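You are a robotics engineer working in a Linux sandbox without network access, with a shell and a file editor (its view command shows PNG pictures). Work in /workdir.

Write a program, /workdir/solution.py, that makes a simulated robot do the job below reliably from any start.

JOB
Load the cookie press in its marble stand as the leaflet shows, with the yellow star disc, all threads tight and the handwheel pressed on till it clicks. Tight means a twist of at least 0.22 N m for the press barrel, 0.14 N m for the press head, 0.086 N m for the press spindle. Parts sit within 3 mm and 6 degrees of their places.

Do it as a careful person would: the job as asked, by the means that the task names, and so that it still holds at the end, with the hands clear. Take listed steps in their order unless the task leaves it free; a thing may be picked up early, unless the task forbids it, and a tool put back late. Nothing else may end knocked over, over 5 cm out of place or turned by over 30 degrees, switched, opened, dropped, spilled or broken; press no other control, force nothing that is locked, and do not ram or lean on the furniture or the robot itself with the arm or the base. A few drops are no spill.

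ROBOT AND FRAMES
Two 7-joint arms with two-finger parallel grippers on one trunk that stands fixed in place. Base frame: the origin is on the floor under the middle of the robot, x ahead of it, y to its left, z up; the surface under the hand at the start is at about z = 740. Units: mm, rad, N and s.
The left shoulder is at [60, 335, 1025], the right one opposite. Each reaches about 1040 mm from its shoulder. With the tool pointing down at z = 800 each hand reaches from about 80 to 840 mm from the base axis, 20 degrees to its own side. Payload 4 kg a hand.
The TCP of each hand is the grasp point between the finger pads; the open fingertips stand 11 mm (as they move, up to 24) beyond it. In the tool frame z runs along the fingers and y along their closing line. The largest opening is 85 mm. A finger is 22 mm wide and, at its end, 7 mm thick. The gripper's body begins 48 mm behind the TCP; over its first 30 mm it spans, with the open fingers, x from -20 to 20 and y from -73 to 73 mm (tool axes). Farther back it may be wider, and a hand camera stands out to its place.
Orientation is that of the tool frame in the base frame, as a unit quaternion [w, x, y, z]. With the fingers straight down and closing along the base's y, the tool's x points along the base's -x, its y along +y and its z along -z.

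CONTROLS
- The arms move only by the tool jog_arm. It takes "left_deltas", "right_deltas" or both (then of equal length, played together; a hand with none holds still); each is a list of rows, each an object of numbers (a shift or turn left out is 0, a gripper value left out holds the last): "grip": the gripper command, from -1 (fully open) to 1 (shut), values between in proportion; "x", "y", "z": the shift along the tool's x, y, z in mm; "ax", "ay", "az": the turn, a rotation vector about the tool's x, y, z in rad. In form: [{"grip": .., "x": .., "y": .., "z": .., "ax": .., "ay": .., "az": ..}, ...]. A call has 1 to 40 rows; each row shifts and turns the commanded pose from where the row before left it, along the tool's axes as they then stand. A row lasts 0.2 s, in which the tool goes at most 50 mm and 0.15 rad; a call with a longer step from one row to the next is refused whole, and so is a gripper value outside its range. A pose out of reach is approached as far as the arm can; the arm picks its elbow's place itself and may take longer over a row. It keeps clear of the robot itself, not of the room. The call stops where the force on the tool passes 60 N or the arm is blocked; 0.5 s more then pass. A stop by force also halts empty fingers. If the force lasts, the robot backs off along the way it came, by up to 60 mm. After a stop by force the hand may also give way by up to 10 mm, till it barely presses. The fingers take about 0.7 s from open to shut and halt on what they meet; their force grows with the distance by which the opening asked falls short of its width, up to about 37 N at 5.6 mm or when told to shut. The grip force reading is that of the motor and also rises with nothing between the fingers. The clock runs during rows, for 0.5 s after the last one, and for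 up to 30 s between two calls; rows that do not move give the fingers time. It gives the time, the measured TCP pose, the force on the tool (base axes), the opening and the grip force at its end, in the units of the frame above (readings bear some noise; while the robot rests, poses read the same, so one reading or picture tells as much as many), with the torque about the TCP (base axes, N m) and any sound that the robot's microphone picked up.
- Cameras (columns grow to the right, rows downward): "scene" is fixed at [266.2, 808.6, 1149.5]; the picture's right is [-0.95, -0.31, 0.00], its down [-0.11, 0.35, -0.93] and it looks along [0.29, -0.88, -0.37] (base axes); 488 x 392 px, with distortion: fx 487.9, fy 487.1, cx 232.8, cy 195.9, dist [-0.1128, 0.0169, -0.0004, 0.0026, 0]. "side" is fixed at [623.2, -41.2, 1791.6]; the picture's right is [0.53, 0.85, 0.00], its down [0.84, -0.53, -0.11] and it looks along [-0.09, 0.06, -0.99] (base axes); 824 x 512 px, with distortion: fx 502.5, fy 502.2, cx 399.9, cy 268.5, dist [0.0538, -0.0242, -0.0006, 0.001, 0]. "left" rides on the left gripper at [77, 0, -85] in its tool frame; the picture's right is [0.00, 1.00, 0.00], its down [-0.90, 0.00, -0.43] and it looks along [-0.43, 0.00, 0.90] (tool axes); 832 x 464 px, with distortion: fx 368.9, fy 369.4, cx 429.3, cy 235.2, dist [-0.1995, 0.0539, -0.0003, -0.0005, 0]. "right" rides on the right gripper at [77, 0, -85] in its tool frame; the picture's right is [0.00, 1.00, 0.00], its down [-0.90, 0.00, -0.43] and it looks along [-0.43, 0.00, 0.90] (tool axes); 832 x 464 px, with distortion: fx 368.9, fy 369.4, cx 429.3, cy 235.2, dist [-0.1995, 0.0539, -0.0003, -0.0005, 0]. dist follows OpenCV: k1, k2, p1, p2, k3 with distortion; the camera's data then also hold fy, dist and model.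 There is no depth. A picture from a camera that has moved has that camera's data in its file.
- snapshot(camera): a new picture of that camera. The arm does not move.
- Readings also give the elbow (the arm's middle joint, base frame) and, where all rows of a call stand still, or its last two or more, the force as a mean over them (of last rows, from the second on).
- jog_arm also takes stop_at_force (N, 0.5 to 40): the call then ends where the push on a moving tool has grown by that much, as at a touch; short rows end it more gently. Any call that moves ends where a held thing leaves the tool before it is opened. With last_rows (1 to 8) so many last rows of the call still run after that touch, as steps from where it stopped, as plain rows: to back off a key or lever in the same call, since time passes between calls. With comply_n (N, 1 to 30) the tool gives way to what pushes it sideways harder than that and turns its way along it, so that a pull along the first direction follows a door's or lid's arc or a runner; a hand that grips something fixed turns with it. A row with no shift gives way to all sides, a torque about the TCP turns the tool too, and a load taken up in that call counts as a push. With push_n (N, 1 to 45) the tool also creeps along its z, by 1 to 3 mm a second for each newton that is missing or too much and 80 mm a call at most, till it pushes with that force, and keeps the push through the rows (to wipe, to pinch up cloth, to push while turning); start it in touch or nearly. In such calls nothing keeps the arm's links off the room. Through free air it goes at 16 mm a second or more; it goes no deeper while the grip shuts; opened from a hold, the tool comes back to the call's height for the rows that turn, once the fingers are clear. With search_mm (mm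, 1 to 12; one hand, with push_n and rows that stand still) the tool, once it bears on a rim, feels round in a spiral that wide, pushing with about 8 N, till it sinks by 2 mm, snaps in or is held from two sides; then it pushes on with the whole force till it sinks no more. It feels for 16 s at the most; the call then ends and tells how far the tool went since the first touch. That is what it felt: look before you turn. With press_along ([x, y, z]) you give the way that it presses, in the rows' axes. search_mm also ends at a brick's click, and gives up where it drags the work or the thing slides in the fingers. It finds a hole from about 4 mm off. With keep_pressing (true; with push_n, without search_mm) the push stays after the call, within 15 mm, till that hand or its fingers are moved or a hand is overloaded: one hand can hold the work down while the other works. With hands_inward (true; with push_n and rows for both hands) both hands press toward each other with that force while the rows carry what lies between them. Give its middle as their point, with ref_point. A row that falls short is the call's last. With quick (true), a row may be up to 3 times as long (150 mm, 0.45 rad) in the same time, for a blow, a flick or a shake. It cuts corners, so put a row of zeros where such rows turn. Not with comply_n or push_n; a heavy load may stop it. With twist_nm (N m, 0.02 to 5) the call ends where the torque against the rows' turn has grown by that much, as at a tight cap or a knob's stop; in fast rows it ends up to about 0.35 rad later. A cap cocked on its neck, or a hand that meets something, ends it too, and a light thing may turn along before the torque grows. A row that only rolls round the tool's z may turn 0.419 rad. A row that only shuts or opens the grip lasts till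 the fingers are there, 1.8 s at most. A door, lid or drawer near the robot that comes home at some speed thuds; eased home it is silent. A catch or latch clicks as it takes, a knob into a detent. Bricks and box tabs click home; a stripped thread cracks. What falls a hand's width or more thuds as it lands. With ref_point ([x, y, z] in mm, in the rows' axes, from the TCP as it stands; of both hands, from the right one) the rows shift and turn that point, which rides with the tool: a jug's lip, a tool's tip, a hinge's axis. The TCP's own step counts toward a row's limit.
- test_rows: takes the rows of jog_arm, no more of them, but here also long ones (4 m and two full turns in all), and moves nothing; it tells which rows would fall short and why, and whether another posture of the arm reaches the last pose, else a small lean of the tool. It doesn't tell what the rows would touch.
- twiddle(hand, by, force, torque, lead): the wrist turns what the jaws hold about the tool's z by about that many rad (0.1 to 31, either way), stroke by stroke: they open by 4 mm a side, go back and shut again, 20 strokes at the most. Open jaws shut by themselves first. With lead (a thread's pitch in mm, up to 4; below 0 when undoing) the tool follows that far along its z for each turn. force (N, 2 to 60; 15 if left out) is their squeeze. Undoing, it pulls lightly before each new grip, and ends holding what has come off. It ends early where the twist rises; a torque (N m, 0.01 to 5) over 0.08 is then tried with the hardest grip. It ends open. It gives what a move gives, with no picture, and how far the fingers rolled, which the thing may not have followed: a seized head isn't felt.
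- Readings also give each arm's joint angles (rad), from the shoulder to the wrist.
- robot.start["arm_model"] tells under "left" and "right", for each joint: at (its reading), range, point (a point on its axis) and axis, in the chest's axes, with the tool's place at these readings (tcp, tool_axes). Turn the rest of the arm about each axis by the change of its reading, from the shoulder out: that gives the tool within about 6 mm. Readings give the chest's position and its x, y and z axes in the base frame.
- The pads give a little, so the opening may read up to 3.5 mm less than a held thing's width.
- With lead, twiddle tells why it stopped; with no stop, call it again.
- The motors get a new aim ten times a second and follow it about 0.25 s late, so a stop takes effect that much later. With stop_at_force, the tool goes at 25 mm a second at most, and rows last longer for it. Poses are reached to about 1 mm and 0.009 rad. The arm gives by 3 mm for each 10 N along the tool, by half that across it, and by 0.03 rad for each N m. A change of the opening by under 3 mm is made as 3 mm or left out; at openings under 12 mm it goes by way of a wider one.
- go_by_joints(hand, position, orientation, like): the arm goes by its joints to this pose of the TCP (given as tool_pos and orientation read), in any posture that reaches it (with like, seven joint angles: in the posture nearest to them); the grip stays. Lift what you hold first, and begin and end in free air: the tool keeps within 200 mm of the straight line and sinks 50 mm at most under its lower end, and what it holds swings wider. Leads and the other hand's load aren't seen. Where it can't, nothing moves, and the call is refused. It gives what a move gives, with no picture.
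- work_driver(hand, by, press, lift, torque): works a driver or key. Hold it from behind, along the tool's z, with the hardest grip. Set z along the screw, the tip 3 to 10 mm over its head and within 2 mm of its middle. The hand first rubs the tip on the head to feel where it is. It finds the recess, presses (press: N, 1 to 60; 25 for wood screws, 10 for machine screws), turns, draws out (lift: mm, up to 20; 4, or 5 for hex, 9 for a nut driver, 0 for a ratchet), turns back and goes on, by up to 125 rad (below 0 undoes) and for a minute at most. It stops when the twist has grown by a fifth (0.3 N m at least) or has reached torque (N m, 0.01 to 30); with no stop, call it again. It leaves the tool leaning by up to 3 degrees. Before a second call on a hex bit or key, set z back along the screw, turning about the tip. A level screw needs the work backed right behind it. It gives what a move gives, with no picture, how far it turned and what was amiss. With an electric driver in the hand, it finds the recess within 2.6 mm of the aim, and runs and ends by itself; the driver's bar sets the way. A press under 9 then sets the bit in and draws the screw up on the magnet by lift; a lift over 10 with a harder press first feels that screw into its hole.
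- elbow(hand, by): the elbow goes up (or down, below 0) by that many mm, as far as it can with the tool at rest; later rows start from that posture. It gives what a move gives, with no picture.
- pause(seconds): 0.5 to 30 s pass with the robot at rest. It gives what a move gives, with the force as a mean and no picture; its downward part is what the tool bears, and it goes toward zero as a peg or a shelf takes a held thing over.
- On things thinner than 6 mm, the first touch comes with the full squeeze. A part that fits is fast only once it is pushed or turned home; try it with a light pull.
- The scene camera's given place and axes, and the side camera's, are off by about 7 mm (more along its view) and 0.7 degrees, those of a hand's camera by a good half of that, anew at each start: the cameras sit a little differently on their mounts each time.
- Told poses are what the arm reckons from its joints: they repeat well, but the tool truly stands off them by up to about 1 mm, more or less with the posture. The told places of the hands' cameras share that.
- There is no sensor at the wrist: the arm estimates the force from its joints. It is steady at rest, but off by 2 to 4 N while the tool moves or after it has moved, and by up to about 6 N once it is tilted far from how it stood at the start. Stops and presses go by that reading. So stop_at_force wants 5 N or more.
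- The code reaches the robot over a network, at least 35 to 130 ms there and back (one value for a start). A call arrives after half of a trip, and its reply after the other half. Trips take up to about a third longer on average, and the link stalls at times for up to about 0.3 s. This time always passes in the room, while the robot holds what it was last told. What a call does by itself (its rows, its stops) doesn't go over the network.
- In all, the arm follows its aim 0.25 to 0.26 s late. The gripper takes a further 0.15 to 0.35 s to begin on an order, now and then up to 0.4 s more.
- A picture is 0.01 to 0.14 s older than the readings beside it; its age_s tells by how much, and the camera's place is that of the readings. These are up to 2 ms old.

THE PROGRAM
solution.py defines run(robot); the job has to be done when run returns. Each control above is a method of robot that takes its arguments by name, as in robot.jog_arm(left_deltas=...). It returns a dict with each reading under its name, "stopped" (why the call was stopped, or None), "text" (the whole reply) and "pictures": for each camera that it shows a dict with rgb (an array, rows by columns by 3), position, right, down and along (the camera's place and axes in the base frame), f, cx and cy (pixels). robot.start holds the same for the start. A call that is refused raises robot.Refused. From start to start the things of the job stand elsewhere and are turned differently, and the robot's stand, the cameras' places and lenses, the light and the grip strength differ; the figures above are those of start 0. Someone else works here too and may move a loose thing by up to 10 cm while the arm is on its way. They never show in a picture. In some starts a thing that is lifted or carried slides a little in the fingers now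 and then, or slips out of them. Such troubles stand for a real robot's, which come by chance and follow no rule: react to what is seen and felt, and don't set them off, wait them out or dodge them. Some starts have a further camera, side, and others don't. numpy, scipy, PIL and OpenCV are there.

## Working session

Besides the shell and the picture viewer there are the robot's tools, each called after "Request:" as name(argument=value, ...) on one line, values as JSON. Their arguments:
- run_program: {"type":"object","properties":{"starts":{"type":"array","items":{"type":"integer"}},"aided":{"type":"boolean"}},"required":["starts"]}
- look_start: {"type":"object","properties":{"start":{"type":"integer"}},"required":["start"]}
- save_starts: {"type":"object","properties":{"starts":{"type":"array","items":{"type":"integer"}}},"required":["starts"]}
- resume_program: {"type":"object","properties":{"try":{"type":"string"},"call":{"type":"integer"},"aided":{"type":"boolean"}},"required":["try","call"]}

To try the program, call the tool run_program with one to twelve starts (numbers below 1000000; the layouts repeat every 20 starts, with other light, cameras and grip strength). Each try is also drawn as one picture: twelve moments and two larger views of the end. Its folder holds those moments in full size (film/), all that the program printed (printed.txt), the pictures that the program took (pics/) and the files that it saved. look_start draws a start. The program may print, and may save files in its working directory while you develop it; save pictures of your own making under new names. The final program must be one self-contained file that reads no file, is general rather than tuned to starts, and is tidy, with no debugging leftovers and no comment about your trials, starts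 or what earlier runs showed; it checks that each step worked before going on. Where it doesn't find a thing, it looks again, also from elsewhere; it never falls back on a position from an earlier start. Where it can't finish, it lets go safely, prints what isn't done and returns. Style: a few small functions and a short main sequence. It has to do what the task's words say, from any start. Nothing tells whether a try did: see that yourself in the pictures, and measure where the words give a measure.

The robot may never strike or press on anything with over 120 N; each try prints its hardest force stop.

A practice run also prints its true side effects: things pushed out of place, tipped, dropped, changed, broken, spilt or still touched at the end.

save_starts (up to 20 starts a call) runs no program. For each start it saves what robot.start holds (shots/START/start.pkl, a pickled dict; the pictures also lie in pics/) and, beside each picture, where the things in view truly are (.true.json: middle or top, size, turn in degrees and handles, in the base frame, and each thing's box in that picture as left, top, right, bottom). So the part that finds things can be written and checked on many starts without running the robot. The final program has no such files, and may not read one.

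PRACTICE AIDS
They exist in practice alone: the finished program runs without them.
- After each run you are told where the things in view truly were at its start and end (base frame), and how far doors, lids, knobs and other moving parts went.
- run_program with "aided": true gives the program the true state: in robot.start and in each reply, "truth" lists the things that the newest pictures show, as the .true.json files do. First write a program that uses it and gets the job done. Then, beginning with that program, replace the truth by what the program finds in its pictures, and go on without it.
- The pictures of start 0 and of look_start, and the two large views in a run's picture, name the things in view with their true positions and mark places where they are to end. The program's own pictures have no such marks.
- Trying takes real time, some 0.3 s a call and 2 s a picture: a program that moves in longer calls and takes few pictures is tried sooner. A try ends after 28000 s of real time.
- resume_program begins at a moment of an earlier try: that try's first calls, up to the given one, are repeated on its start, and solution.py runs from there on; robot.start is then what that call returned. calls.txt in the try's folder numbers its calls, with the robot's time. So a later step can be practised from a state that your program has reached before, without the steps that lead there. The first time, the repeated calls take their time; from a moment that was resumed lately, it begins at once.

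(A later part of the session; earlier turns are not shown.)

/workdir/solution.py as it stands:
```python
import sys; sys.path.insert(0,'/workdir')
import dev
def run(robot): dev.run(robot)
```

```bash
cd /workdir && wc -l press.py dev.py solution.py && sed -n 1,330p press.py
```

```text
  840 press.py
   42 dev.py
    3 solution.py
  885 total
"""Load the cookie press in its marble stand, in the order that the leaflet shows.

The hand cameras are calibrated on the finger pads. Parts are found by laying their
outlines over the pictures, and are measured again in the fingers before they go in.
Poses are 4 x 4 matrices in mm; a part's frame has its origin at its foot, z along its axis.
"""
import itertools
from collections import namedtuple

import cv2
import numpy as np
from numpy import radians as rad
from numpy.linalg import inv, norm
from scipy.ndimage import map_coordinates
from scipy.spatial.transform import Rotation

# ------------------------------------------------------------------ the things

TABLE = 740
TRAY = TABLE + 4
SLAB = TABLE + 22
CLEAR = TABLE + 128     # above all that stands in the trays
HOVER = 32              # from a held part's foot down to the rim that it is to enter

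# A body of revolution: (radius, height) along its outside and its bore; either may be a hexagon.
Solid = namedtuple('Solid', 'outer bore hexagon', defaults=((), None))
# Read on circles (radius, height): hue in degrees, saturation, and value over the picture's median.
Colour = namedtuple('Colour', 'circles hue saturation value', defaults=((-60, 300), (0, 1), (0, 9)))
# proof: the twist in N m that it must bear, well over what counts as tight.
Thread = namedtuple('Thread', 'pitch proof')
# seat: its foot's height over the stand's slab when home; rest: when it is set on (None: it is let fall).
# width: across the grip; hold: the fingertips' height over its foot; ask: the opening asked for to hold it.
Part = namedtuple('Part', 'name hand solid colour seat rest width hold ask lies thread',
                  defaults=(None, 0, 0, 0, TRAY, None))

SOCKET = Part('marble stand', 'left', Solid([(38, 0), (38, 10)], [(27.1, 0), (27.1, 10)], 'bore'),
              Colour([(34, 10)], value=(0, 0.7)), seat=0, lies=SLAB)
RING = Part('nose ring', 'left',
            Solid([(26.5, 0), (26.5, 24)], [(15, 0), (15, 8), (22.6, 8), (22.6, 24)], 'outer'),
            Colour([(24.5, 24)], (10, 34), (0.4, 1)), seat=0, rest=0, width=53, hold=14)
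DISC = Part('star disc', 'right', Solid([(21.75, 0), (21.75, 4)]),
            Colour([(17, 4)], (35, 60), (0.6, 1)), seat=8, width=43.5, hold=-1, ask=40, lies=TABLE + 16)
BARREL = Part('barrel', 'left', Solid([(22.1, 0), (22.1, 115)], [(19.1, 0), (19.1, 113.5), (20.2, 115)]),
              Colour([(8, 115)], value=(0, 0.7)), seat=12, rest=18, width=44.5, hold=85, thread=Thread(3, 0.38))
COCOA = Part('cocoa dough', 'right', Solid([(15.6, 0), (17.75, 2.3), (17.75, 23.3), (15.5, 26)]),
             Colour([(8, 26)], (5, 30), (0.28, 0.7), (0, 1)), seat=12, width=35, hold=14, ask=32.2)
VANILLA = COCOA._replace(name='vanilla dough', colour=Colour([(8, 26)], (29, 62), (0.18, 0.58), (0.9, 9)), seat=38)
CHERRY = COCOA._replace(name='cherry dough', colour=Colour([(8, 26)], (-35, 8), (0.25, 0.58), (0.8, 9)), seat=64)
PISTON = Part('piston', 'left', Solid([(18.4, 0), (18.4, 17.5), (8, 17.5), (8, 36)]),
              Colour([(6, 30)], saturation=(0, 0.38), value=(0.95, 9)), seat=90, width=16, hold=24)
HEAD = Part('head', 'left',
            Solid([(26.6, 0), (26.6, 12.7), (25, 14.4), (11, 14.4), (11, 26)], [(5, 0), (5, 22), (6.7, 26)]),
            Colour([(19, 14)], (10, 34), (0.45, 1)), seat=117, rest=123, width=53.5, hold=2, thread=Thread(3, 0.3))
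SPINDLE = Part('spindle', 'left',
               Solid([(3.9, 0), (5, 2), (5, 69.8), (12, 69.8), (12, 82.8), (5, 82.8), (5, 92.5), (3.5, 94)]),
               Colour([(9, 15), (8, 78)], saturation=(0, 0.38)), seat=126, rest=138, width=24, hold=71,
               thread=Thread(4, 0.22))
WHEEL = Part('handwheel', 'left', Solid([(10, 0), (10, 14.8), (22.8, 14.8), (22.8, 25.7), (0, 29)]),
             Colour([(12, 27)], (-14, 11), (0.52, 1)), seat=209, rest=210, width=45.5, hold=10)
ORDER = (RING, DISC, BARREL, COCOA, VANILLA, CHERRY, PISTON, HEAD, SPINDLE, WHEEL)
DOUGHS = (COCOA, VANILLA, CHERRY)
RACKED_SPINDLE = [Solid([(12, 69.8), (12, 82.8)]), Solid([(13, 0), (13, 39.5)])]    # its collar over its holder


class Setback(Exception):
    """A step went wrong in a way that another try may mend."""


class Failure(Exception):
    """The job can't go on."""


def height(part):
    return part.solid.outer[-1][1]


def standing(part):
    """What shows of a part that waits in its tray."""
    return RACKED_SPINDLE if part is SPINDLE else [part.solid]


def raised(solid, by):
    return Solid([(r, z + by) for r, z in solid.outer], [(r, z + by) for r, z in solid.bore], solid.hexagon)


# ------------------------------------------------------------------ poses

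def frame(x=0.0, y=0.0, z=0.0, ax=0.0, ay=0.0, az=0.0):
    """The pose (or poses) with this shift and this rotation vector."""
    values = np.stack(np.broadcast_arrays(x, y, z, ax, ay, az), -1)
    pose = np.zeros(values.shape[:-1] + (4, 4))
    pose[..., :3, :3] = Rotation.from_rotvec(values[..., 3:]).as_matrix()
    pose[..., :3, 3], pose[..., 3, 3] = values[..., :3], 1
    return pose


def between(a, b):
    """The shift and rotation vector that lead from pose a to pose b, in a's axes."""
    step = inv(a) @ b
    return np.r_[step[:3, 3], Rotation.from_matrix(step[:3, :3]).as_rotvec()]


def apply(pose, points):
    return points @ np.swapaxes(pose[..., :3, :3], -1, -2) + pose[..., None, :3, 3]


def shifted(pose, pivot, move):
    return pivot @ frame(*np.transpose(move)) @ inv(pivot) @ pose


def yaw(pose):
    return np.arctan2(-pose[0, 1], pose[1, 1])


def at_height(pose, z):
    return frame(z=z - pose[2, 3]) @ pose


def finger_tip(opening):
    """How far the fingertips stand beyond the TCP."""
    return np.sqrt(57.15 ** 2 - (opening / 2 - 5) ** 2) - 32.2


def grasp_at(z, opening, lean):
    """The tool's pose in a part's frame: fingertips at this height, pads on its axis, wrist leaning back."""
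    return frame(z=z + 7, ay=np.pi - lean) @ frame(z=7 / np.cos(lean) - finger_tip(opening))


# ------------------------------------------------------------------ seeing

MOUNT = frame(77, 0, -85, ay=rad(-25.44)) @ frame(az=np.pi / 2)
NUDGES = np.diag([0.1] * 3 + [0.002] * 3)


class View:
    """A hand camera's picture. Edges are rows of a point and a direction along the edge."""

    def __init__(self, picture, tool_pos, opening, mount):
        self.lens, self.opening, self.held = picture, opening, None
        told = Rotation.from_matrix(np.array([picture[k] for k in ('right', 'down', 'along')]).T)
        self.tool = frame(*tool_pos, *(told * Rotation.from_matrix(MOUNT[:3, :3].T)).as_rotvec())
        self.camera = self.tool @ mount
        self.rgb = cv2.GaussianBlur(picture['rgb'].astype(np.float32), (0, 0), 0.8)
        self.hsv = cv2.cvtColor(cv2.GaussianBlur(self.rgb, (0, 0), 1.2), cv2.COLOR_RGB2HSV)
        self.hsv[..., 0] = (self.hsv[..., 0] + 60) % 360 - 60
        self.hsv[..., 2] /= np.median(self.hsv[..., 2])
        gx, gy = np.gradient(self.rgb, axis=1), np.gradient(self.rgb, axis=0)
        xx, yy, xy = (gx * gx).sum(2), (gy * gy).sum(2), (gx * gy).sum(2)
        self.noise = np.sqrt(np.median(xx + yy)) + 0.05
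        field = np.dstack([xx - yy, 2 * xy]) / (xx + yy + (2.5 * self.noise) ** 2)[..., None]
        self.field = cv2.GaussianBlur(field.astype(np.float32), (0, 0), 0.8)
        self.size = np.array(self.rgb.shape[1::-1])

    def pixels(self, points):
        seen = apply(inv(self.camera), points)
        x, y = np.moveaxis(np.clip(seen[..., :2] / np.maximum(seen[..., 2:], 1e-3), -2, 2), -1, 0)
        k1, k2, p1, p2, k3 = self.lens['dist']
        r2 = x * x + y * y
        gain = 1 + r2 * (k1 + r2 * (k2 + r2 * k3))
        u = x * gain + 2 * p1 * x * y + p2 * (r2 + 2 * x * x)
        v = y * gain + 2 * p2 * x * y + p1 * (r2 + 2 * y * y)
        return np.stack([self.lens['f'] * u + self.lens['cx'], self.lens['fy'] * v + self.lens['cy']], -1)

    def read(self, image, uv):
        index = np.clip(np.rint(uv).astype(int), 0, self.size - 1)
        return image[index[..., 1], index[..., 0]]

    def shows(self, colour, poses, share=0.6):
        """Whether a part at each of these poses would have its colour."""
        probes = np.array([polar(r, a, z) for r, z in colour.circles for a in rad(np.arange(0, 360, 45))])
        hsv = self.read(self.hsv, self.pixels(apply(poses, probes)))
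        low, high = np.transpose(colour[1:])
        return ((hsv >= low) & (hsv <= high)).all(-1).mean(-1) >= share

    def normals(self, edges, poses):
        """The pixels of edge points, and the directions across the edges there."""
        uv = self.pixels(apply(poses, edges[:, :3]))
        along = self.pixels(apply(poses, edges[:, :3] + 0.1 * edges[:, 3:])) - uv
        return uv, along[..., ::-1] * [1, -1] / (norm(along, axis=-1, keepdims=True) + 1e-9)

    def rates(self, edges, pose, pivot):
        """How many pixels each edge point goes across its edge, per mm or rad about the pivot."""
        uv, n = self.normals(edges, pose)
        moved = self.pixels(apply(shifted(pose, pivot, NUDGES), edges[:, :3]))
        return ((moved - uv) * n).sum(-1).T / NUDGES.diagonal()

    def agreement(self, edges, poses):
        """How well the picture's own edges run along these: about 0 by chance, 1 at best."""
        uv, n = self.normals(edges, poses)
        field = self.read(self.field, uv)
        return (field[..., 0] * (n[..., 0] ** 2 - n[..., 1] ** 2) + field[..., 1] * 2 * n[..., 0] * n[..., 1]).mean(-1)

    def offsets(self, edges, pose, reach):
        """For each edge point, the pixels to the nearest edge in the picture, and how clear that is."""
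        uv, n = self.normals(edges, pose)
        steps = np.arange(-reach - 1, reach + 1.1, 0.5)
        line = uv[:, None] + n[:, None] * steps[:, None]
        at = np.stack([line + side * n[:, None, ::-1] * [1, -1] for side in (-1, 0, 1)])
        profile = np.stack([map_coordinates(self.rgb[..., c], [at[..., 1], at[..., 0]], order=1, mode='nearest').mean(0)
                            for c in range(3)], -1)
        slope = norm(profile[:, 2:] - profile[:, :-2], axis=-1)
        a, b, c = slope[:, :-2], slope[:, 1:-1], slope[:, 2:]
        clear = np.where((b >= a) & (b > c), b ** 2 / (b ** 2 + (3 * self.noise) ** 2), 0)
        best = np.arange(len(uv)), np.argmax(clear * np.exp(-0.5 * (steps[2:-2] / reach) ** 2), 1)
        peak = 0.25 * (a - c)[best] / np.minimum((a - 2 * b + c)[best], -1e-6)
        return steps[best[1] + 2] + np.clip(peak, -0.25, 0.25), clear[best]


def polar(r, angle, z):
    return r * np.cos(angle), r * np.sin(angle), z


def segment(a, b, spacing=2.0):
    a, way = np.array(a, float), np.subtract(b, a)
    count = max(int(norm(way) / spacing), 1)
    return [np.r_[a + way * (i + 0.5) / count, way / norm(way)] for i in range(count)]


def contours(profile, hexagon, eye):
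    """The rims and flanks of one surface, as seen from the eye."""
    edges, corners = [], rad(np.arange(0, 361, 60))
    for r, z in profile:
        if hexagon:
            edges += [e for a, b in zip(corners, corners[1:]) for e in segment(polar(r / 0.866, a, z), polar(r / 0.866, b, z))]
        elif r:
            edges += [(*polar(r, a, z), -np.sin(a), np.cos(a), 0) for a in np.linspace(0, 2 * np.pi, int(3 * r) + 6)[1:]]
    for (r, z0), (r1, z1) in zip(profile, profile[1:]):
        if r == r1:
            spread = np.arccos(r / max(norm(eye[:2]), r))
            sides = corners[1:] if hexagon else np.arctan2(eye[1], eye[0]) + np.array([-spread, spread])
            r = r / 0.866 if hexagon else r
            edges += [e for a in sides for e in segment(polar(r, a, z0), polar(r, a, z1), 3)]
    return edges


def inside(solid, points, margin=0.1):
    x, y, z = np.moveaxis(points, -1, 0)
    radius, flats = np.hypot(x, y), np.maximum(abs(y), 0.5 * abs(y) + 0.866 * abs(x))
    radii, heights = np.transpose(solid.outer)
    filled = (flats if solid.hexagon == 'outer' else radius) < np.interp(z, heights, radii, -9, -9) - margin
    if solid.bore:
        radii, heights = np.transpose(solid.bore)
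        filled &= (flats if solid.hexagon == 'bore' else radius) > np.interp(z, heights, radii, -9, -9) + margin
    return filled


def outline(view, body, pose, screens=(), share=0.2):
    """The edges of a body's solids that the camera sees; none if the hand hides all but that share of them."""
    eye = (inv(pose) @ view.camera)[:3, 3]
    edges = np.array([e for s in body for e in contours(s.outer, s.hexagon == 'outer', eye)
                      + contours(s.bore, s.hexagon == 'bore', eye)])
    rays = edges[:, None, :3] + (eye - edges[:, None, :3]) * (np.linspace(0.05, 0.9, 70) ** 2)[:, None]
    facing = ~np.any([inside(solid, rays) for solid in (*body, *screens)], (0, 2))
    edges, rays = edges[facing], rays[facing]
    x, y, z = np.moveaxis(apply(inv(view.tool) @ pose, rays), -1, 0)
    up, out = finger_tip(view.opening) - z, abs(y) - view.opening / 2
    hidden = (abs(x) < 14) & (up > -1) & (out > -0.7) & (out < 9 + 1.5 * up)
    if view.held:
        hidden |= inside(view.held[0]._replace(bore=()), apply(inv(view.held[1]) @ pose, rays), -1.5)
    uv = view.pixels(apply(pose, edges[:, :3]))
    seen = ~hidden.any(1) & ((uv > 3) & (uv < view.size - 4)).all(1)
    return edges[seen] if seen.sum() >= max(30, share * len(edges)) else None


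def search(view, edges, pose, pivot, span):
    """The move about the pivot, on a grid within the span, that lays the edges best on the picture."""
    counts = np.rint(np.percentile(abs(view.rates(edges, pose, pivot)), 80, axis=0) * span / 2).astype(int)
    grid = np.array(list(itertools.product(*[np.linspace(-s, s, 2 * k + 1) if k else [0] for s, k in zip(span, counts)])))
    few = edges[::len(edges) // 100 + 1]
    scores = np.concatenate([view.agreement(few, shifted(pose, pivot, moves))
                             for moves in np.array_split(grid, len(grid) // 2000 + 1)])
    return grid[np.argmax(scores)], scores.max()


def settle(view, edges, pose, pivot, span, move, reach):
    """Refine a move so that the edges fall on those in the picture; the span limits what they leave open."""
    now = shifted(pose, pivot, move)
    offset, clear = view.offsets(edges, now, reach)
    rates, prior = view.rates(edges, now, pivot), 4 / np.maximum(span, 1e-6) ** 2
    step = np.zeros(6)
    for width in (reach, 1, 0.5, 0.5):
        weighted = rates.T * clear * (400 / len(edges)) / (1 + ((offset - rates @ step) / width) ** 2)
        step = np.linalg.solve(weighted @ rates + np.diag(prior), weighted @ offset - prior * move)
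    return move + step


def match(view, body, pose, span, pivot=None, screens=(), share=0.2):
    """The pose of a body within the span (mm, rad) of the given one, and the picture's agreement with it."""
    pivot, move = pose if pivot is None else pivot, np.zeros(6)
    for reach in (0, 2.5, 1.5, 1.5):
        edges = outline(view, body, shifted(pose, pivot, move), screens, share)
        if edges is None:
            return pose, 0.0
        move = settle(view, edges, pose, pivot, span, move, reach) if reach else search(view, edges, pose, pivot, span)[0]
    pose = shifted(pose, pivot, move)
    return pose, view.agreement(edges, pose)


def scan(view, body, colour, z, screens=()):
    """The best match of an upright body anywhere on the table, or None."""
    turn = 0.52 * any(solid.hexagon for solid in body)
    spots = frame(*np.mgrid[-20:20:4, -20:20:4].reshape(2, -1))
    guesses = []
    for x, y in itertools.product(range(340, 900, 40), range(-560, 600, 40)):
        cell = frame(x, y, z)
        uv = view.pixels(cell[None, :3, 3])
        if ((uv > 0) & (uv < view.size)).all() and view.shows(colour, cell @ spots).any():
            edges = outline(view, body, cell, screens, 0.7)
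            if edges is not None:
                move, score = search(view, edges, cell, cell, (21, 21, 0, 0, 0, turn))
                guesses.append((score, cell @ frame(*move)))
    guesses = sorted((g for g in guesses if view.shows(colour, g[1])), key=lambda g: -g[0])
    found = [match(view, body, pose, (5, 5, 3, 0, 0, turn / 3), None, screens, 0.8) for _, pose in guesses[:4]]
    return max(found, key=lambda f: f[1], default=(None, 0.0))


def calibrate(view):
    """The camera's true mount, from a picture of the wide open pads, and the picture's agreement with it."""
    lines = (((-6, 0, 11), (5, 0, 11), 1), ((-11, 0, -24), (-11, 0, 5), 1.5), ((11, 1.4, -24), (11, 1.4, 4), 1.5),
             ((11, 6.45, -24), (11, 6.45, 4), 1.5), ((11, 2, -26.5), (11, 6, -26.5), 0.5), ((10, 1, 8.8), (10, 5, 8.8), 0.5))
    edges = np.array([e for side in (-1, 1) for *ends, spacing in lines
                      for e in segment(*[(x, side * (42.5 + y), z) for x, y, z in ends], spacing)])
    move, _ = search(view, edges, view.tool, view.camera, (9, 9, 16, 0, 0, 0))
    for reach in (3, 2, 1.5, 1.5):
        move = settle(view, edges, view.tool, view.camera, (12, 12, 16, 0.025, 0.025, 0.025), move, reach)
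    return MOUNT @ inv(frame(*move)), view.agreement(edges, shifted(view.tool, view.camera, move))


# ------------------------------------------------------------------ the arms
```

```bash
cd /workdir && sed -n 330,900p press.py
```

```text
POSTURE = [-0.15, 0.45, -0.7, 1.45, 0.3, 1.35, 2.5]     # elbow up and out; the arms' joints are mirrored
SURVEYS = ((555, 275, 1030, 0), (660, 275, 1010, 9), (570, 90, 1080, 5), (470, 280, 1020, 0), (600, 430, 1020, 5),
           (470, 400, 1040, 0))
PARKED = 5
LEANS = rad(np.arange(0, 37, 3))
WRIST, REACH = 310, 716     # from the wrist to the TCP, and the farthest from the shoulder to the wrist


def jaws(opening):
    return {'grip': float(np.clip(1 - opening / 42.5, -1, 1))}


class Arm:
    """One arm, with the pose last commanded (aim) and the tool's pose in the frame of what it holds (grasp)."""

    def __init__(self, robot, side):
        self.robot, self.side, self.reply = robot, side, robot.start
        self.sign = 1 if side == 'left' else -1
        self.shoulder = np.add(robot.start['chest position'], [60, 335 * self.sign, 0])
        self.aim, self.mount, self.grasp, self.source, self.heard = self.pose(), MOUNT, None, None, ''

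    def read(self, name):
        return self.reply[f'{self.side}_{name}']

    def pose(self):
        return frame(*self.read('tool_pos'), *Rotation.from_quat(np.roll(self.read('orientation'), -1)).as_rotvec())

    def reaches(self, pose):
        return norm(pose[:3, 3] - WRIST * pose[:3, 2] - self.shoulder) < REACH

    def bearing(self, place):
        return np.arctan2(place[1, 3] - self.shoulder[1], place[0, 3] - self.shoulder[0])

    def facing(self, place, hexagon=None, aside=0.0):
        """An upright frame at this place, turned so that the wrist is well within its range."""
        heading = self.bearing(place) + self.sign * (aside + rad(4 if hexagon else 12))
        if hexagon:
            heading += (yaw(place) - heading) % rad(60)
        return frame(*place[:3, 3], az=heading)

    def survey(self, index):
        x, y, z, lean = SURVEYS[index]
        return frame(x, y * self.sign, z, az=self.sign * rad(8)) @ frame(ay=np.pi - rad(lean))

    def follow(self, poses, **options):
        """Go through these poses, one a row. False if a stop ended it early."""
        rows = [dict(zip(('x', 'y', 'z', 'ax', 'ay', 'az'), between(a, b).round(6).tolist()))
                for a, b in zip([self.aim, *poses], poses)]
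        self.aim = poses[-1]
        return all(self.jog(rows[first:first + 40], **options) for first in range(0, len(rows), 40))

    def line(self, pose, step):
        way = between(self.aim, pose)
        count = int(max(norm(way[:3]) / step, norm(way[3:]) / 0.14)) + 1
        return [self.aim @ frame(*way * (i + 1) / count) for i in range(count)]

    def move(self, *poses, step=45):
        for pose in poses:
            if not self.follow(self.line(pose, step)):
                raise Setback(self.reply['stopped'])

    def feel(self, pose, step=4, force=6):
        """Go slowly toward a pose. False if the tool met something on the way."""
        return self.follow(self.line(pose, step), stop_at_force=force)

    def rise(self, z):
        if self.aim[2, 3] < z - 2:
            self.move(at_height(self.aim, z), step=25)

    def trim(self, about):
        """Take it that the aim of this point (a frame in the tool) is where the point has got to."""
        self.aim = frame(*(self.pose() @ about - self.aim @ about)[:3, 3]) @ self.aim

    def jog(self, rows, **options):
        """Play these rows. False if a stop ended them early."""
        self.reply = self.robot.jog_arm(**{f'{self.side}_deltas': rows}, **options)
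        self.heard += self.reply['text'].partition('heard:')[2]
        if self.reply['stopped']:
            self.aim = self.pose()
        return not self.reply['stopped']

    def grip(self, opening):
        self.jog([jaws(opening)])

    def push_down(self, force, **options):
        """Press straight down with this force."""
        self.jog([{}] * 8, push_n=force, press_along=(-self.aim[2, :3]).tolist(), **options)
        self.aim = self.pose()

    def pinch(self, opening):
        """Close on a soft thing. Asking for a little more at once keeps the jaws from tightening on it."""
        for ask in opening - np.array([0, 0, 1, 2, 3]):
            self.grip(ask + 9)
            self.jog([{**jaws(ask), 'z': 0.01}, {**jaws(ask + 0.8), 'z': -0.01}, {}, {}])
            note('pinch', ask, self.read('opening'), self.read('finger_force'))
            if self.read('finger_force') > 0.8 and self.read('opening') < ask + 1.5:
                return

    def pause(self, seconds=0.5):
        self.reply = self.robot.pause(seconds=seconds)

    def look(self):
        self.pause()
        picture = self.robot.snapshot(camera=self.side)['pictures'][self.side]
        return View(picture, self.read('tool_pos'), self.read('opening'), self.mount)

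    def get_ready(self):
        """Take up a known posture, and calibrate the camera on the open fingers."""
        pose = self.survey(0)
        turn = np.roll(Rotation.from_matrix(pose[:3, :3]).as_quat(), 1)
        self.reply = self.robot.go_by_joints(hand=self.side, position=pose[:3, 3].tolist(), orientation=turn.tolist(),
                                             like=POSTURE)
        self.aim = self.pose()
        for index in range(len(SURVEYS)):
            self.move(self.survey(index))
            mount, score = calibrate(self.look())
            note('calibrate', self.side, between(MOUNT, mount), score)
            if score > 0.6:
                self.mount = mount
                return
        raise Failure(f'the {self.side} camera does not make out its fingers')


# ------------------------------------------------------------------ the press

class Press:
    """The stand (place: the floor of its socket) with the parts that are in it so far."""

    def __init__(self):
        self.place, self.parts = None, [SOCKET]

    def solids(self, but=None):
        return [raised(part.solid, part.seat) for part in self.parts if part is not but]

    def topmost(self):
        return max(self.parts, key=lambda part: part.seat + height(part))

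    def rim(self):
        return SLAB + self.topmost().seat + height(self.topmost())

    def landing(self, arm, part):
        """The pose in which this arm holds a part with its foot on the rim."""
        place = arm.facing(at_height(self.place, self.rim()), part.solid.hexagon)
        return place @ frame(az=FIRST_TURN * bool(part.thread))

    def find(self, arm):
        """Look for the stand's socket from one viewpoint after another."""
        for index in (2, 0, 1, 3, 4):
            arm.move(at_height(arm.survey(index), max(arm.aim[2, 3], SURVEYS[index][2])))
            place, score = scan(arm.look(), [SOCKET.solid], SOCKET.colour, SLAB, self.solids(but=SOCKET))
            note('find stand', place, score)
            if score > 0.4:
                self.place = frame(*place[:2, 3], SLAB, az=yaw(place))
                return
        raise Failure('the marble stand is not to be seen')

    def measure(self, view):
        """Bring the place up to date from a close view of the topmost part. False if that isn't there."""
        top = self.topmost()
        body, pivot = [raised(top.solid, top.seat)], at_height(self.place, self.rim())
        span = (7, 7, 0.6, 0.005, 0.005, 0.12 * bool(top.solid.hexagon))
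        pose, score = match(view, body, self.place, span, pivot, self.solids(but=top))
        note('measure press', top.name, between(pivot, pose @ inv(self.place) @ pivot), score, view=view, body=body, pose=pose, screens=self.solids(but=top))
        if score > 0.3:
            self.place = frame(*(pose @ inv(self.place) @ pivot)[:2, 3], SLAB, az=yaw(pose))
        return score > 0.3


# ------------------------------------------------------------------ fetching

def least_lean(arm, places, z, opening):
    """The most upright grasp with which the arm reaches all these places."""
    for lean in LEANS:
        grasp = grasp_at(max(z, min(z, 2) + 10 * np.sin(lean) * (z > 0)), opening, lean)
        if all(arm.reaches(place @ grasp) for place in places):
            return grasp
    raise Setback('it is out of reach')


def plan_grasp(arm, part, place, press):
    crossing = max(CLEAR, press.rim() + HOVER)
    places = [at_height(place, crossing), at_height(press.landing(arm, part), crossing)]
    return least_lean(arm, places, part.hold if place[2, 3] > TRAY + 5 else max(part.hold, 0.6), part.width)


def look_closely(arm, part, place, span, levels):
    """The place of a part that stands on one of these levels near the given place (or None), and the picture."""
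    view, turn = arm.look(), 0.1 * bool(part.solid.hexagon)
    fits = [match(view, standing(part), at_height(place, z), (span, span, 0.01, 0, 0, turn)) for z in levels]
    seen, score = max(fits, key=lambda fit: fit[1] + 0.06 * (fit is fits[0]))
    note('hover' if span > 5 else 'around', part.name, between(place, seen), [round(float(f[1]), 2) for f in fits], view.shows(part.colour, seen), score, view=view, body=standing(part), pose=seen, truth=part.name)
    return seen if score > 0.3 else None, view


def approach(arm, part, press, aside):
    """Find a part and bring the open hand over it. Gives its place."""
    for turn, index in enumerate(2 * list(range(len(SURVEYS)))):
        arm.rise(max(CLEAR, press.rim()) + 40)
        arm.move(arm.survey(index))
        view = arm.look()
        place, score = scan(view, standing(part), part.colour, part.lies)
        note('scan', part.name, index, place, score, view=view if score < 0.5 else None, truth=score < 0.5 and part.name)
        if score < max(0.55 - 0.06 * turn, 0.33) or norm((place - press.place)[:2, 3]) < 45:
            continue
        place = arm.facing(at_height(place, part.lies), part.solid.hexagon, aside)
        hover = frame(z=height(part) - part.hold + 30) @ place @ plan_grasp(arm, part, place, press)
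        arm.grip(part.width + 18)
        arm.move(at_height(hover, max(hover[2, 3], CLEAR + 25)))
        if arm.feel(hover, step=5, force=8):
            place, view = look_closely(arm, part, place, 14, (part.lies, *{TABLE, TRAY, SLAB} - {part.lies}))
            if place is not None and view.shows(part.colour, place):
                return place
    raise Failure(f'the {part.name} is not to be seen')


def pick(arm, part, press, aside):
    place = approach(arm, part, press, aside)
    grasp = plan_grasp(arm, part, place, press)
    arm.move(frame(z=height(part) - part.hold + 15) @ place @ grasp)
    arm.trim(np.eye(4))
    if not arm.feel(place @ grasp, step=5, force=8):
        raise Setback('the fingers met something')
    place, _ = look_closely(arm, part, place, 3, [place[2, 3]])
    if place is None:
        raise Setback('it is no longer between the fingers')
    if part in DOUGHS:
        arm.pinch(part.ask)
    else:
        if part.ask:
            arm.grip(part.width + 4)
        arm.grip(part.ask)
    note('gripped', part.name, arm.read('opening'), arm.read('finger_force'), between(grasp, inv(place) @ arm.pose()))
    if not -6 < arm.read('opening') - part.width < 2:
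        raise Setback('the fingers missed it')
    arm.source, arm.grasp = place, inv(place) @ arm.pose()
    arm.grasp[1, 3] = 0
    arm.move(frame(z=42 if part is SPINDLE else 15) @ arm.aim, step=8)
    note('lifted', arm.read('opening'), arm.read('finger_force'))
    arm.rise(max(CLEAR, press.rim() + HOVER) + arm.grasp[2, 3])
    note('risen', arm.read('opening'), arm.read('finger_force'))


def measure_held(arm, part):
    """Look how the part sits in the fingers, and give the picture. It has slid only if that fits clearly better."""
    view = arm.look()
    expected, pads = view.tool @ inv(arm.grasp), view.tool @ frame(z=finger_tip(part.width) - 7)
    pivot, turn = frame(*(pads - expected)[:3, 3]) @ expected, 0.03 * bool(part.solid.hexagon)
    spans = [(1.5, 1, 0.02, 0, 0, turn), (0.05, 1, 10, 0, 0.2, turn), (4, 1, 10, 0, 0.12, turn)]
    fits = [match(view, [part.solid], expected, span, pivot) for span in spans[:2 if part in DOUGHS else 3]]
    pose, score = fits[np.argmax([score - 0.06 * rank for rank, (_, score) in enumerate(fits)])]
    note('held', part.name, between(expected, pose), [round(float(f[1]), 2) for f in fits], score, view=view, body=[part.solid], pose=pose, truth=part.name)
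    if score < 0.25:
        arm.grasp = None
        raise Setback('it is not in the fingers')
    arm.grasp, view.held = inv(pose) @ view.tool, (part.solid, pose)
    return view


# ------------------------------------------------------------------ fitting

FIRST_TURN = rad(25)
HOME = 2.5      # how far from its seat a part may seem to be when it is home


def carry(arm, part, press):
    """Bring the held part just over the press, upright and in line with it. Gives its pose there."""
    def over(gap):
        return frame(z=gap) @ press.landing(arm, part)

    arm.move(at_height(over(0), max(CLEAR, press.rim() + HOVER)) @ arm.grasp, over(HOVER) @ arm.grasp, step=35)
    if not press.measure(measure_held(arm, part)):
        press.place = None
        raise Setback('the press is not where it was')
    arm.move(over(7) @ arm.grasp, step=8)
    press.measure(measure_held(arm, part))
    arm.trim(inv(arm.grasp))
    return over(2)


def set_on(arm, part, press):
    """Lower the held part till it rests on the press, or till the fingers are just over the rim."""
    over = carry(arm, part, press)
    if part.rest is None:
        tips = apply(arm.grasp, np.array([[x, 0, finger_tip(part.width)] for x in (-9, 9)]))
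        goal = expected = press.rim() + 0.7 - tips[:, 2].min()
    else:
        expected = SLAB + part.rest
        goal = expected - 5
    arm.move(over @ arm.grasp, step=2)
    arm.feel(at_height(over, goal) @ arm.grasp, step=1.5)
    foot = arm.pose() @ inv(arm.grasp)
    note('set on', part.name, between(at_height(over, expected), foot), arm.read('wrist_force'), bool(arm.reply['stopped']))
    if foot[2, 3] > expected + HOME and part.rest is not None:
        arm.push_down(8, search_mm=4)
        note('search', arm.reply['text'][-200:])
        arm.push_down(2)
        foot = arm.pose() @ inv(arm.grasp)
        note('searched', part.name, between(at_height(over, expected), foot), arm.read('wrist_force'))
    if abs(foot[2, 3] - expected) > HOME:
        raise Setback('it did not go in')


def swing(arm, press, end, angle=0.0, gap=0.0, step=0.14, **options):
    """Screw the tool about the press's axis till it is this angle and gap short of the end. False if stopped."""
    now = short_of(end, arm.aim), (arm.aim - end)[2, 3]
    way = np.linspace(now, (angle, gap), int(abs(angle - now[0]) / step) + 2)[1:]
    return arm.follow([shifted(end, press.place, (0, 0, z, 0, 0, a)) for a, z in way], **options)


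def short_of(end, tool):
    return (yaw(tool) - yaw(end) + rad(45)) % (2 * np.pi) - rad(45)


def widest_stroke(arm, part, press):
    """The tool's pose at the end of a stroke on the seated part, and the angle that the arm can sweep up to it."""
    end = frame(*press.place[:2, 3], SLAB + part.seat, az=arm.bearing(press.place) + rad(5))
    strokes = []
    for lean in LEANS[:-2]:
        grasp = grasp_at(part.hold - 3, part.width, lean)
        top = frame(z=part.rest - part.seat) @ end
        reached = itertools.takewhile(lambda a: arm.reaches(top @ frame(az=a) @ grasp), rad(np.arange(0, 271, 5)))
        strokes.append((max(reached, default=0), -lean, end @ grasp))
    sweep, _, tool = max(strokes, key=lambda stroke: stroke[:2])
    return tool, max(sweep, rad(30))


def screw_home(arm, part, press, gap):
    """Run a part down by the gap with a light grip, which slips at the end, and tighten it. True if it is tight."""
    end, sweep = widest_stroke(arm, part, press)
    note('stroke', np.degrees(sweep), end[2, 2])
    arm.grip(part.width + 9)
    arm.move(frame(z=gap) @ end, step=5)
    arm.trim(np.eye(4))
    arm.move(frame(z=gap) @ end, step=5)
    per_rad = part.thread.pitch / (2 * np.pi)
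    total = gap / per_rad + rad(20)
    count = int(total / sweep) + 1
    for _ in range(count):
        swing(arm, press, end, total / count, gap)
        arm.grip(part.width - 3)
        gap = max(gap - per_rad * total / count, 0)
        swing(arm, press, end, 0, gap)
        note('turned', gap, arm.read('opening'), arm.read('finger_force'), arm.read('wrist_force'), arm.read('moment')[2], arm.read('joint angles')[6], arm.reply['stopped'])
        arm.grip(part.width + 9)
    return tighten(arm, part, press, end)


def tighten(arm, part, press, end):
    """Turn slowly with a hard grip. True once the part has borne its proof twist twice running, without turning."""
    borne = 0
    for _ in range(9):
        swing(arm, press, end, rad(35))
        swing(arm, press, end, rad(30))
        arm.grip(0)
        before, m0 = arm.pose(), arm.read('moment')[2]
        stopped = not swing(arm, press, end, step=0.02, twist_nm=part.thread.proof)
        firm = stopped and arm.read('opening') > part.width - 3 and short_of(end, arm.pose()) > rad(22)
        note('proof', part.name, stopped, firm, np.degrees(yaw(arm.pose()) - yaw(before)), m0, arm.read('moment')[2], arm.read('opening'), arm.read('finger_force'), arm.read('wrist_force'))
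        arm.grip(part.width + 9)
        borne = borne + 1 if firm else 0
        if borne == 2:
            return True
    return False


def start_thread(arm, part, press):
    """Give the held part its first turn. Gives the gap that is left."""
    angle = FIRST_TURN + rad(7)
    drop = angle * part.thread.pitch / (2 * np.pi)
    swing(arm, press, shifted(arm.aim, press.place, (0, 0, -drop, 0, 0, -angle)))
    return part.rest - part.seat - drop


def click_home(arm, part, press):
    """Take hold of the part on the press and push it down, harder and harder. True if it clicked."""
    seat = arm.facing(frame(z=part.rest) @ press.place)
    tool = seat @ least_lean(arm, [frame(z=40) @ seat], part.hold, part.width)
    arm.grip(part.width + 9)
    arm.move(tool, step=5)
    arm.trim(np.eye(4))
    arm.move(tool, step=5)
    arm.grip(0)
    for force in (15, 25, 35, 45, 45):
        arm.push_down(force)
        note('press', arm.pose()[:3, 3], arm.read('wrist_force'), arm.heard)
        if 'snap' in arm.heard:
            break
    arm.push_down(1)
    arm.grip(part.width + 9)
    return 'snap' in arm.heard


def tamp(arm, part, press):
    """Nudge a part that has stuck on its way down with the shut fingers."""
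    top = arm.facing(at_height(press.place, max(SLAB + part.seat + height(part), press.rim() - 10)))
    tool = top @ least_lean(arm, [frame(z=50) @ top], 1, 0)
    arm.move(frame(z=50) @ tool)
    arm.grip(0)
    arm.feel(tool, step=2, force=5)
    arm.move(frame(z=50) @ tool, step=10)
    arm.grip(part.width + 9)


def drive_home(arm, part, press, gap):
    """Finish a part that stands this gap over its seat. False if it isn't tight, or didn't click."""
    if part.thread:
        return screw_home(arm, part, press, max(gap, 0))
    if part is WHEEL:
        return click_home(arm, part, press)
    if gap > HOME:
        tamp(arm, part, press)
    return True


def inspect(arm, part, press):
    """Back off and look at the part in the press. Gives how far it stands over its seat, or None if it isn't seen."""
    top = max(press.rim(), SLAB + part.seat + height(part))
    over = arm.facing(at_height(press.place, top))
    arm.move(frame(z=max(top + 12 - (arm.aim @ frame(z=finger_tip(part.width)))[2, 3], 0)) @ arm.aim, step=10)
    arm.move(over @ least_lean(arm, [over], 40, part.width))
    view, seat = arm.look(), frame(z=part.seat) @ press.place
    if part is DISC:
        note('inspect', part.name, view.shows(part.colour, seat, 0.3), 0, view=view, truth=part.name)
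        return 0.0 if view.shows(part.colour, seat, 0.3) else None
    middle, span = frame(z=6) @ seat, (2.5, 2.5, 10, 0.02, 0.02, 0.06 * bool(part.solid.hexagon))
    if part in DOUGHS:
        middle, span = at_height(seat, top - 10), (0.1, 1, 12, 0, 0, 0)
    screens = [raised(solid, SLAB - middle[2, 3]) for solid in press.solids()]
    pose, score = match(view, [part.solid], middle, span, frame(z=height(part)) @ middle, screens)
    note('inspect', part.name, between(seat, pose), view.shows(part.colour, pose), score, view=view, body=[part.solid], pose=pose, screens=screens, truth=part.name)
    if part in DOUGHS:
        return (pose - seat)[2, 3] if score > 0.5 and view.shows(part.colour, pose) else 0.0
    return (pose - seat)[2, 3] if score > 0.45 else None


def bring(arm, part, press, helper, aside):
    """Fetch a part, set it on the press and let go of it. Gives the gap that is left to screw down."""
    if press.place is None:
        press.find(helper)
        helper.move(helper.survey(PARKED))
    if arm.grasp is None:
        pick(arm, part, press, aside)
    arm.heard = ''
    set_on(arm, part, press)
    gap = start_thread(arm, part, press) if part.thread else 0.0
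    arm.grip(part.width + 9)
    arm.grasp = None
    return gap


def recover(arm, part, press):
    """Get clear after a setback. Gives the gap of the part if it has got into the press all the same."""
    if arm.grasp is not None and 'left the tool' not in (arm.reply['stopped'] or ''):
        arm.feel(frame(z=20) @ arm.aim, force=15)
        return None
    arm.grasp = None
    arm.grip(part.width + 18)
    arm.feel(at_height(arm.aim, max(arm.aim[2, 3], CLEAR + 40, press.rim() + height(part) + 40)), force=15)
    return None if press.place is None or part in DOUGHS else inspect(arm, part, press)


def fit(arm, part, press, helper):
    """Get one part home, trying again after a setback."""
    gap = None
    for aside in rad([0, 0, 45, 90, 0, 0, 45, 90, 0, 0]):
        try:
            if gap is None:
                gap = bring(arm, part, press, helper, aside)
            fast = drive_home(arm, part, press, gap)
            gap = inspect(arm, part, press)
            if fast and gap is not None and abs(gap) < HOME:
                return press.parts.append(part)
            print(f'{part.name}: not home yet')
        except Setback as setback:
            print(f'{part.name}: {setback}')
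            gap = recover(arm, part, press)
    raise Failure(f'the {part.name} could not be fitted')


def withdraw(arm):
    """Put back what the hand holds, and take the hand clear."""
    arm.feel(at_height(arm.aim, max(arm.aim[2, 3], 1050)), force=15)
    if arm.grasp is not None:
        tool = arm.source @ arm.grasp
        arm.feel(at_height(tool, arm.aim[2, 3]), force=15)
        arm.feel(tool)
        arm.grip(arm.read('opening') + 15)
        arm.feel(at_height(arm.aim, 1020), force=15)
    arm.feel(arm.survey(PARKED), force=15)


def note(*args, **kwargs):
    pass


def run(robot):
    left, right = Arm(robot, 'left'), Arm(robot, 'right')
    press = Press()
    try:
        for arm in (right, left):
            arm.get_ready()
        press.find(left)
        for part in ORDER:
            arm, helper = (left, right) if part.hand == 'left' else (right, left)
            helper.move(helper.survey(PARKED))
            fit(arm, part, press, helper)
    except (Failure, Setback, robot.Refused) as trouble:
        print(f'Stopped: {trouble}. Not done: {", ".join(p.name for p in ORDER if p not in press.parts)}.')
    for arm in (left, right):
        withdraw(arm)
```

```bash
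cd /workdir && cat dev.py solution.py lg.py; ls; ls runs
```

```text
"""Practice wrapper: logs calls and notes, saves views."""
import numpy as np, pickle, traceback, time, cv2
import press, dv, builtins
OUT=[None]
def print(*a,**k):
    if OUT[0] is None: OUT[0]=open('notes.txt','a')
    builtins.print(*a,file=OUT[0],flush=True)
TRUE={'barrel':'press barrel','piston':'press piston','head':'press head','spindle':'press spindle','handwheel':'press handwheel'}
class Proxy:
    def __init__(s,r): s.r=r; s.start=r.start; s.Refused=r.Refused; s.t=0; s.n=0; s.truth={}; s.views=[]
    def __getattr__(s,k):
        def f(**a):
            r=getattr(s.r,k)(**a); s.n+=1; s.t=r.get('time',s.t)
            if k=='snapshot': s.truth={t['name']:t for t in r.get('truth') or []}
            ex=[l for l in r['text'].split('\n') if not l.startswith(('time','left_','right_','chest','left j','right j','picture','Picture')) and l.strip()]
            if ex and k!='snapshot': print(f'      [{s.n}] {k}:',' | '.join(ex)[:130])
            return r
        return f
def fmt(a):
    if isinstance(a,np.ndarray) and a.shape==(4,4): return '(%.1f %.1f %.1f yaw %.1f)'%(*a[:3,3],np.degrees(press.yaw(a)))
    if isinstance(a,np.ndarray) and a.shape==(6,): return '[%.2f %.2f %.2f | %.2f %.2f %.2f]'%(*a[:3],*np.degrees(a[3:]))
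    if isinstance(a,(float,np.floating)): return '%.2f'%a
    return str(a)
def run(robot,main=None):
    P=Proxy(robot); log=[]
    def note(*a,view=None,body=None,pose=None,screens=(),truth=None):
        print(f'{P.t:6.1f} [{P.n}]',*map(fmt,a))
        if view is not None:
            log.append(dict(tag=' '.join(map(str,a[:2])),n=P.n,picture={k:v for k,v in view.lens.items()},tool=view.tool,camera=view.camera,opening=view.opening,held=view.held and (tuple(view.held[0]),view.held[1]),body=[tuple(b) for b in body or []],pose=pose,screens=[tuple(b) for b in screens],truth=P.truth,score=a[-1]))
            if truth:
                t=P.truth.get(TRUE.get(truth,truth)); st=P.truth.get('marble stand')
                if t: print('         TRUE',t['centre'][:2],t['foot_top_z'],'yaw',t['yaw'],'tilt',t['tilt'],'stand',st and (st['centre'][:2],st['yaw']),'est',None if pose is None else pose[:3,3].round(1))
    press.note=note
    def loud(*a):
        print('!!!',f'{P.t:6.1f} [{P.n}]',*a); name=str(a[0]).split(':')[0]; name=TRUE.get(name,name); t=None
        if robot.start.get('truth'):
            P.pause(seconds=1.5); P.snapshot(camera='scene'); t=P.truth.get(name); t=t and (t['centre'],'tilt',t['tilt']); print('!!!   lies',t)
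        builtins.print(f'{P.t:6.1f} [{P.n}]',str(a[0])[:90],t)
    press.print=loud
    try: (main or press.run)(P)
    except Exception: print(traceback.format_exc()); builtins.print(traceback.format_exc()[-300:])
    finally: pickle.dump(log,open('log.pkl','wb'))
import sys; sys.path.insert(0,'/workdir')
import dev
def run(robot): dev.run(robot)
import pickle,glob,numpy as np,cv2,sys
import press as P, dv
from numpy.linalg import inv
def logs(run): return pickle.load(open(glob.glob(f'/workdir/runs/{run}*/log.pkl')[0],'rb'))
def view(l):
    v=P.View(l['picture'],l['tool'][:3,3],l['opening'],inv(l['tool'])@l['camera'])
    if l.get('held'): v.held=(P.Solid(*l['held'][0]),l['held'][1])
    return v
def body(l): return [P.Solid(*b) for b in l['body']]
def screens(l): return [P.Solid(*b) for b in l['screens']]
def pic(l,pose2=None,size=480,pad=25):
    v=view(l); b=body(l)
    if not b: return cv2.resize(v.lens['rgb'][:,:,::-1],None,fx=size/832,fy=size/832)
    e=P.outline(v,b,l['pose'],screens(l),0.0)
    if e is None: e=np.array([[0,0,0,1,0,0.],[20,20,20,1,0,0],[-20,-20,0,1,0,0]])
    uv=v.pixels(P.apply(l['pose'],e[:,:3])); uv2=None
    if pose2 is not None:
        e2=P.outline(v,b,pose2,screens(l),0.0); uv2=v.pixels(P.apply(pose2,e2[:,:3]))
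    sc=l['score']
    return dv.draw(v,uv[::2],None if uv2 is None else uv2[::2],sc=size,pad=pad,txt=f"{l['n']} {l['tag']} {sc if isinstance(sc,str) else round(float(sc),2)}")
if __name__=='__main__':
    L=logs(sys.argv[1]); ns=sys.argv[2:]
    ims=[pic(l) for l in L if not ns or any(str(l['n'])==n or (not n.isdigit() and n in l['tag']) for n in ns)]
    dv.tile(ims,'lg',cols=min(4,len(ims)),size=400 if len(ims)>6 else 480)
__pycache__
cal0.py
chk.py
dev.py
dv.py
exp.py
fing0.py
lg.py
lib0.py
lib1.py
pics
press.py
press_v1.py
press_v2.py
runs
shapes.py
shots
show.py
show2.py
solution.py
start0
t_abs.py
t_col.py
t_fing.py
t_held.py
t_prof.py
t_prof2.py
t_prof3.py
t_scan.py
t_shape.py
t_shape2.py
t_sp.py
t_squash.py
tmp
vis.py
vis0.py
002_start2
003_start2
004_start2
005_start2
006_start2
007_start2
008_start2
009_start2
010_start7
011_start4
011_start7
012_start7
013_start7
014_start3
014_start7
015_start11
015_start3
015_start7
016_start4
016_start7
017_start7
018_start0
018_start13
018_start4
018_start9
019_start13
020_start7
021_start0
021_start1
021_start2
021_start3
021_start4
021_start9
```

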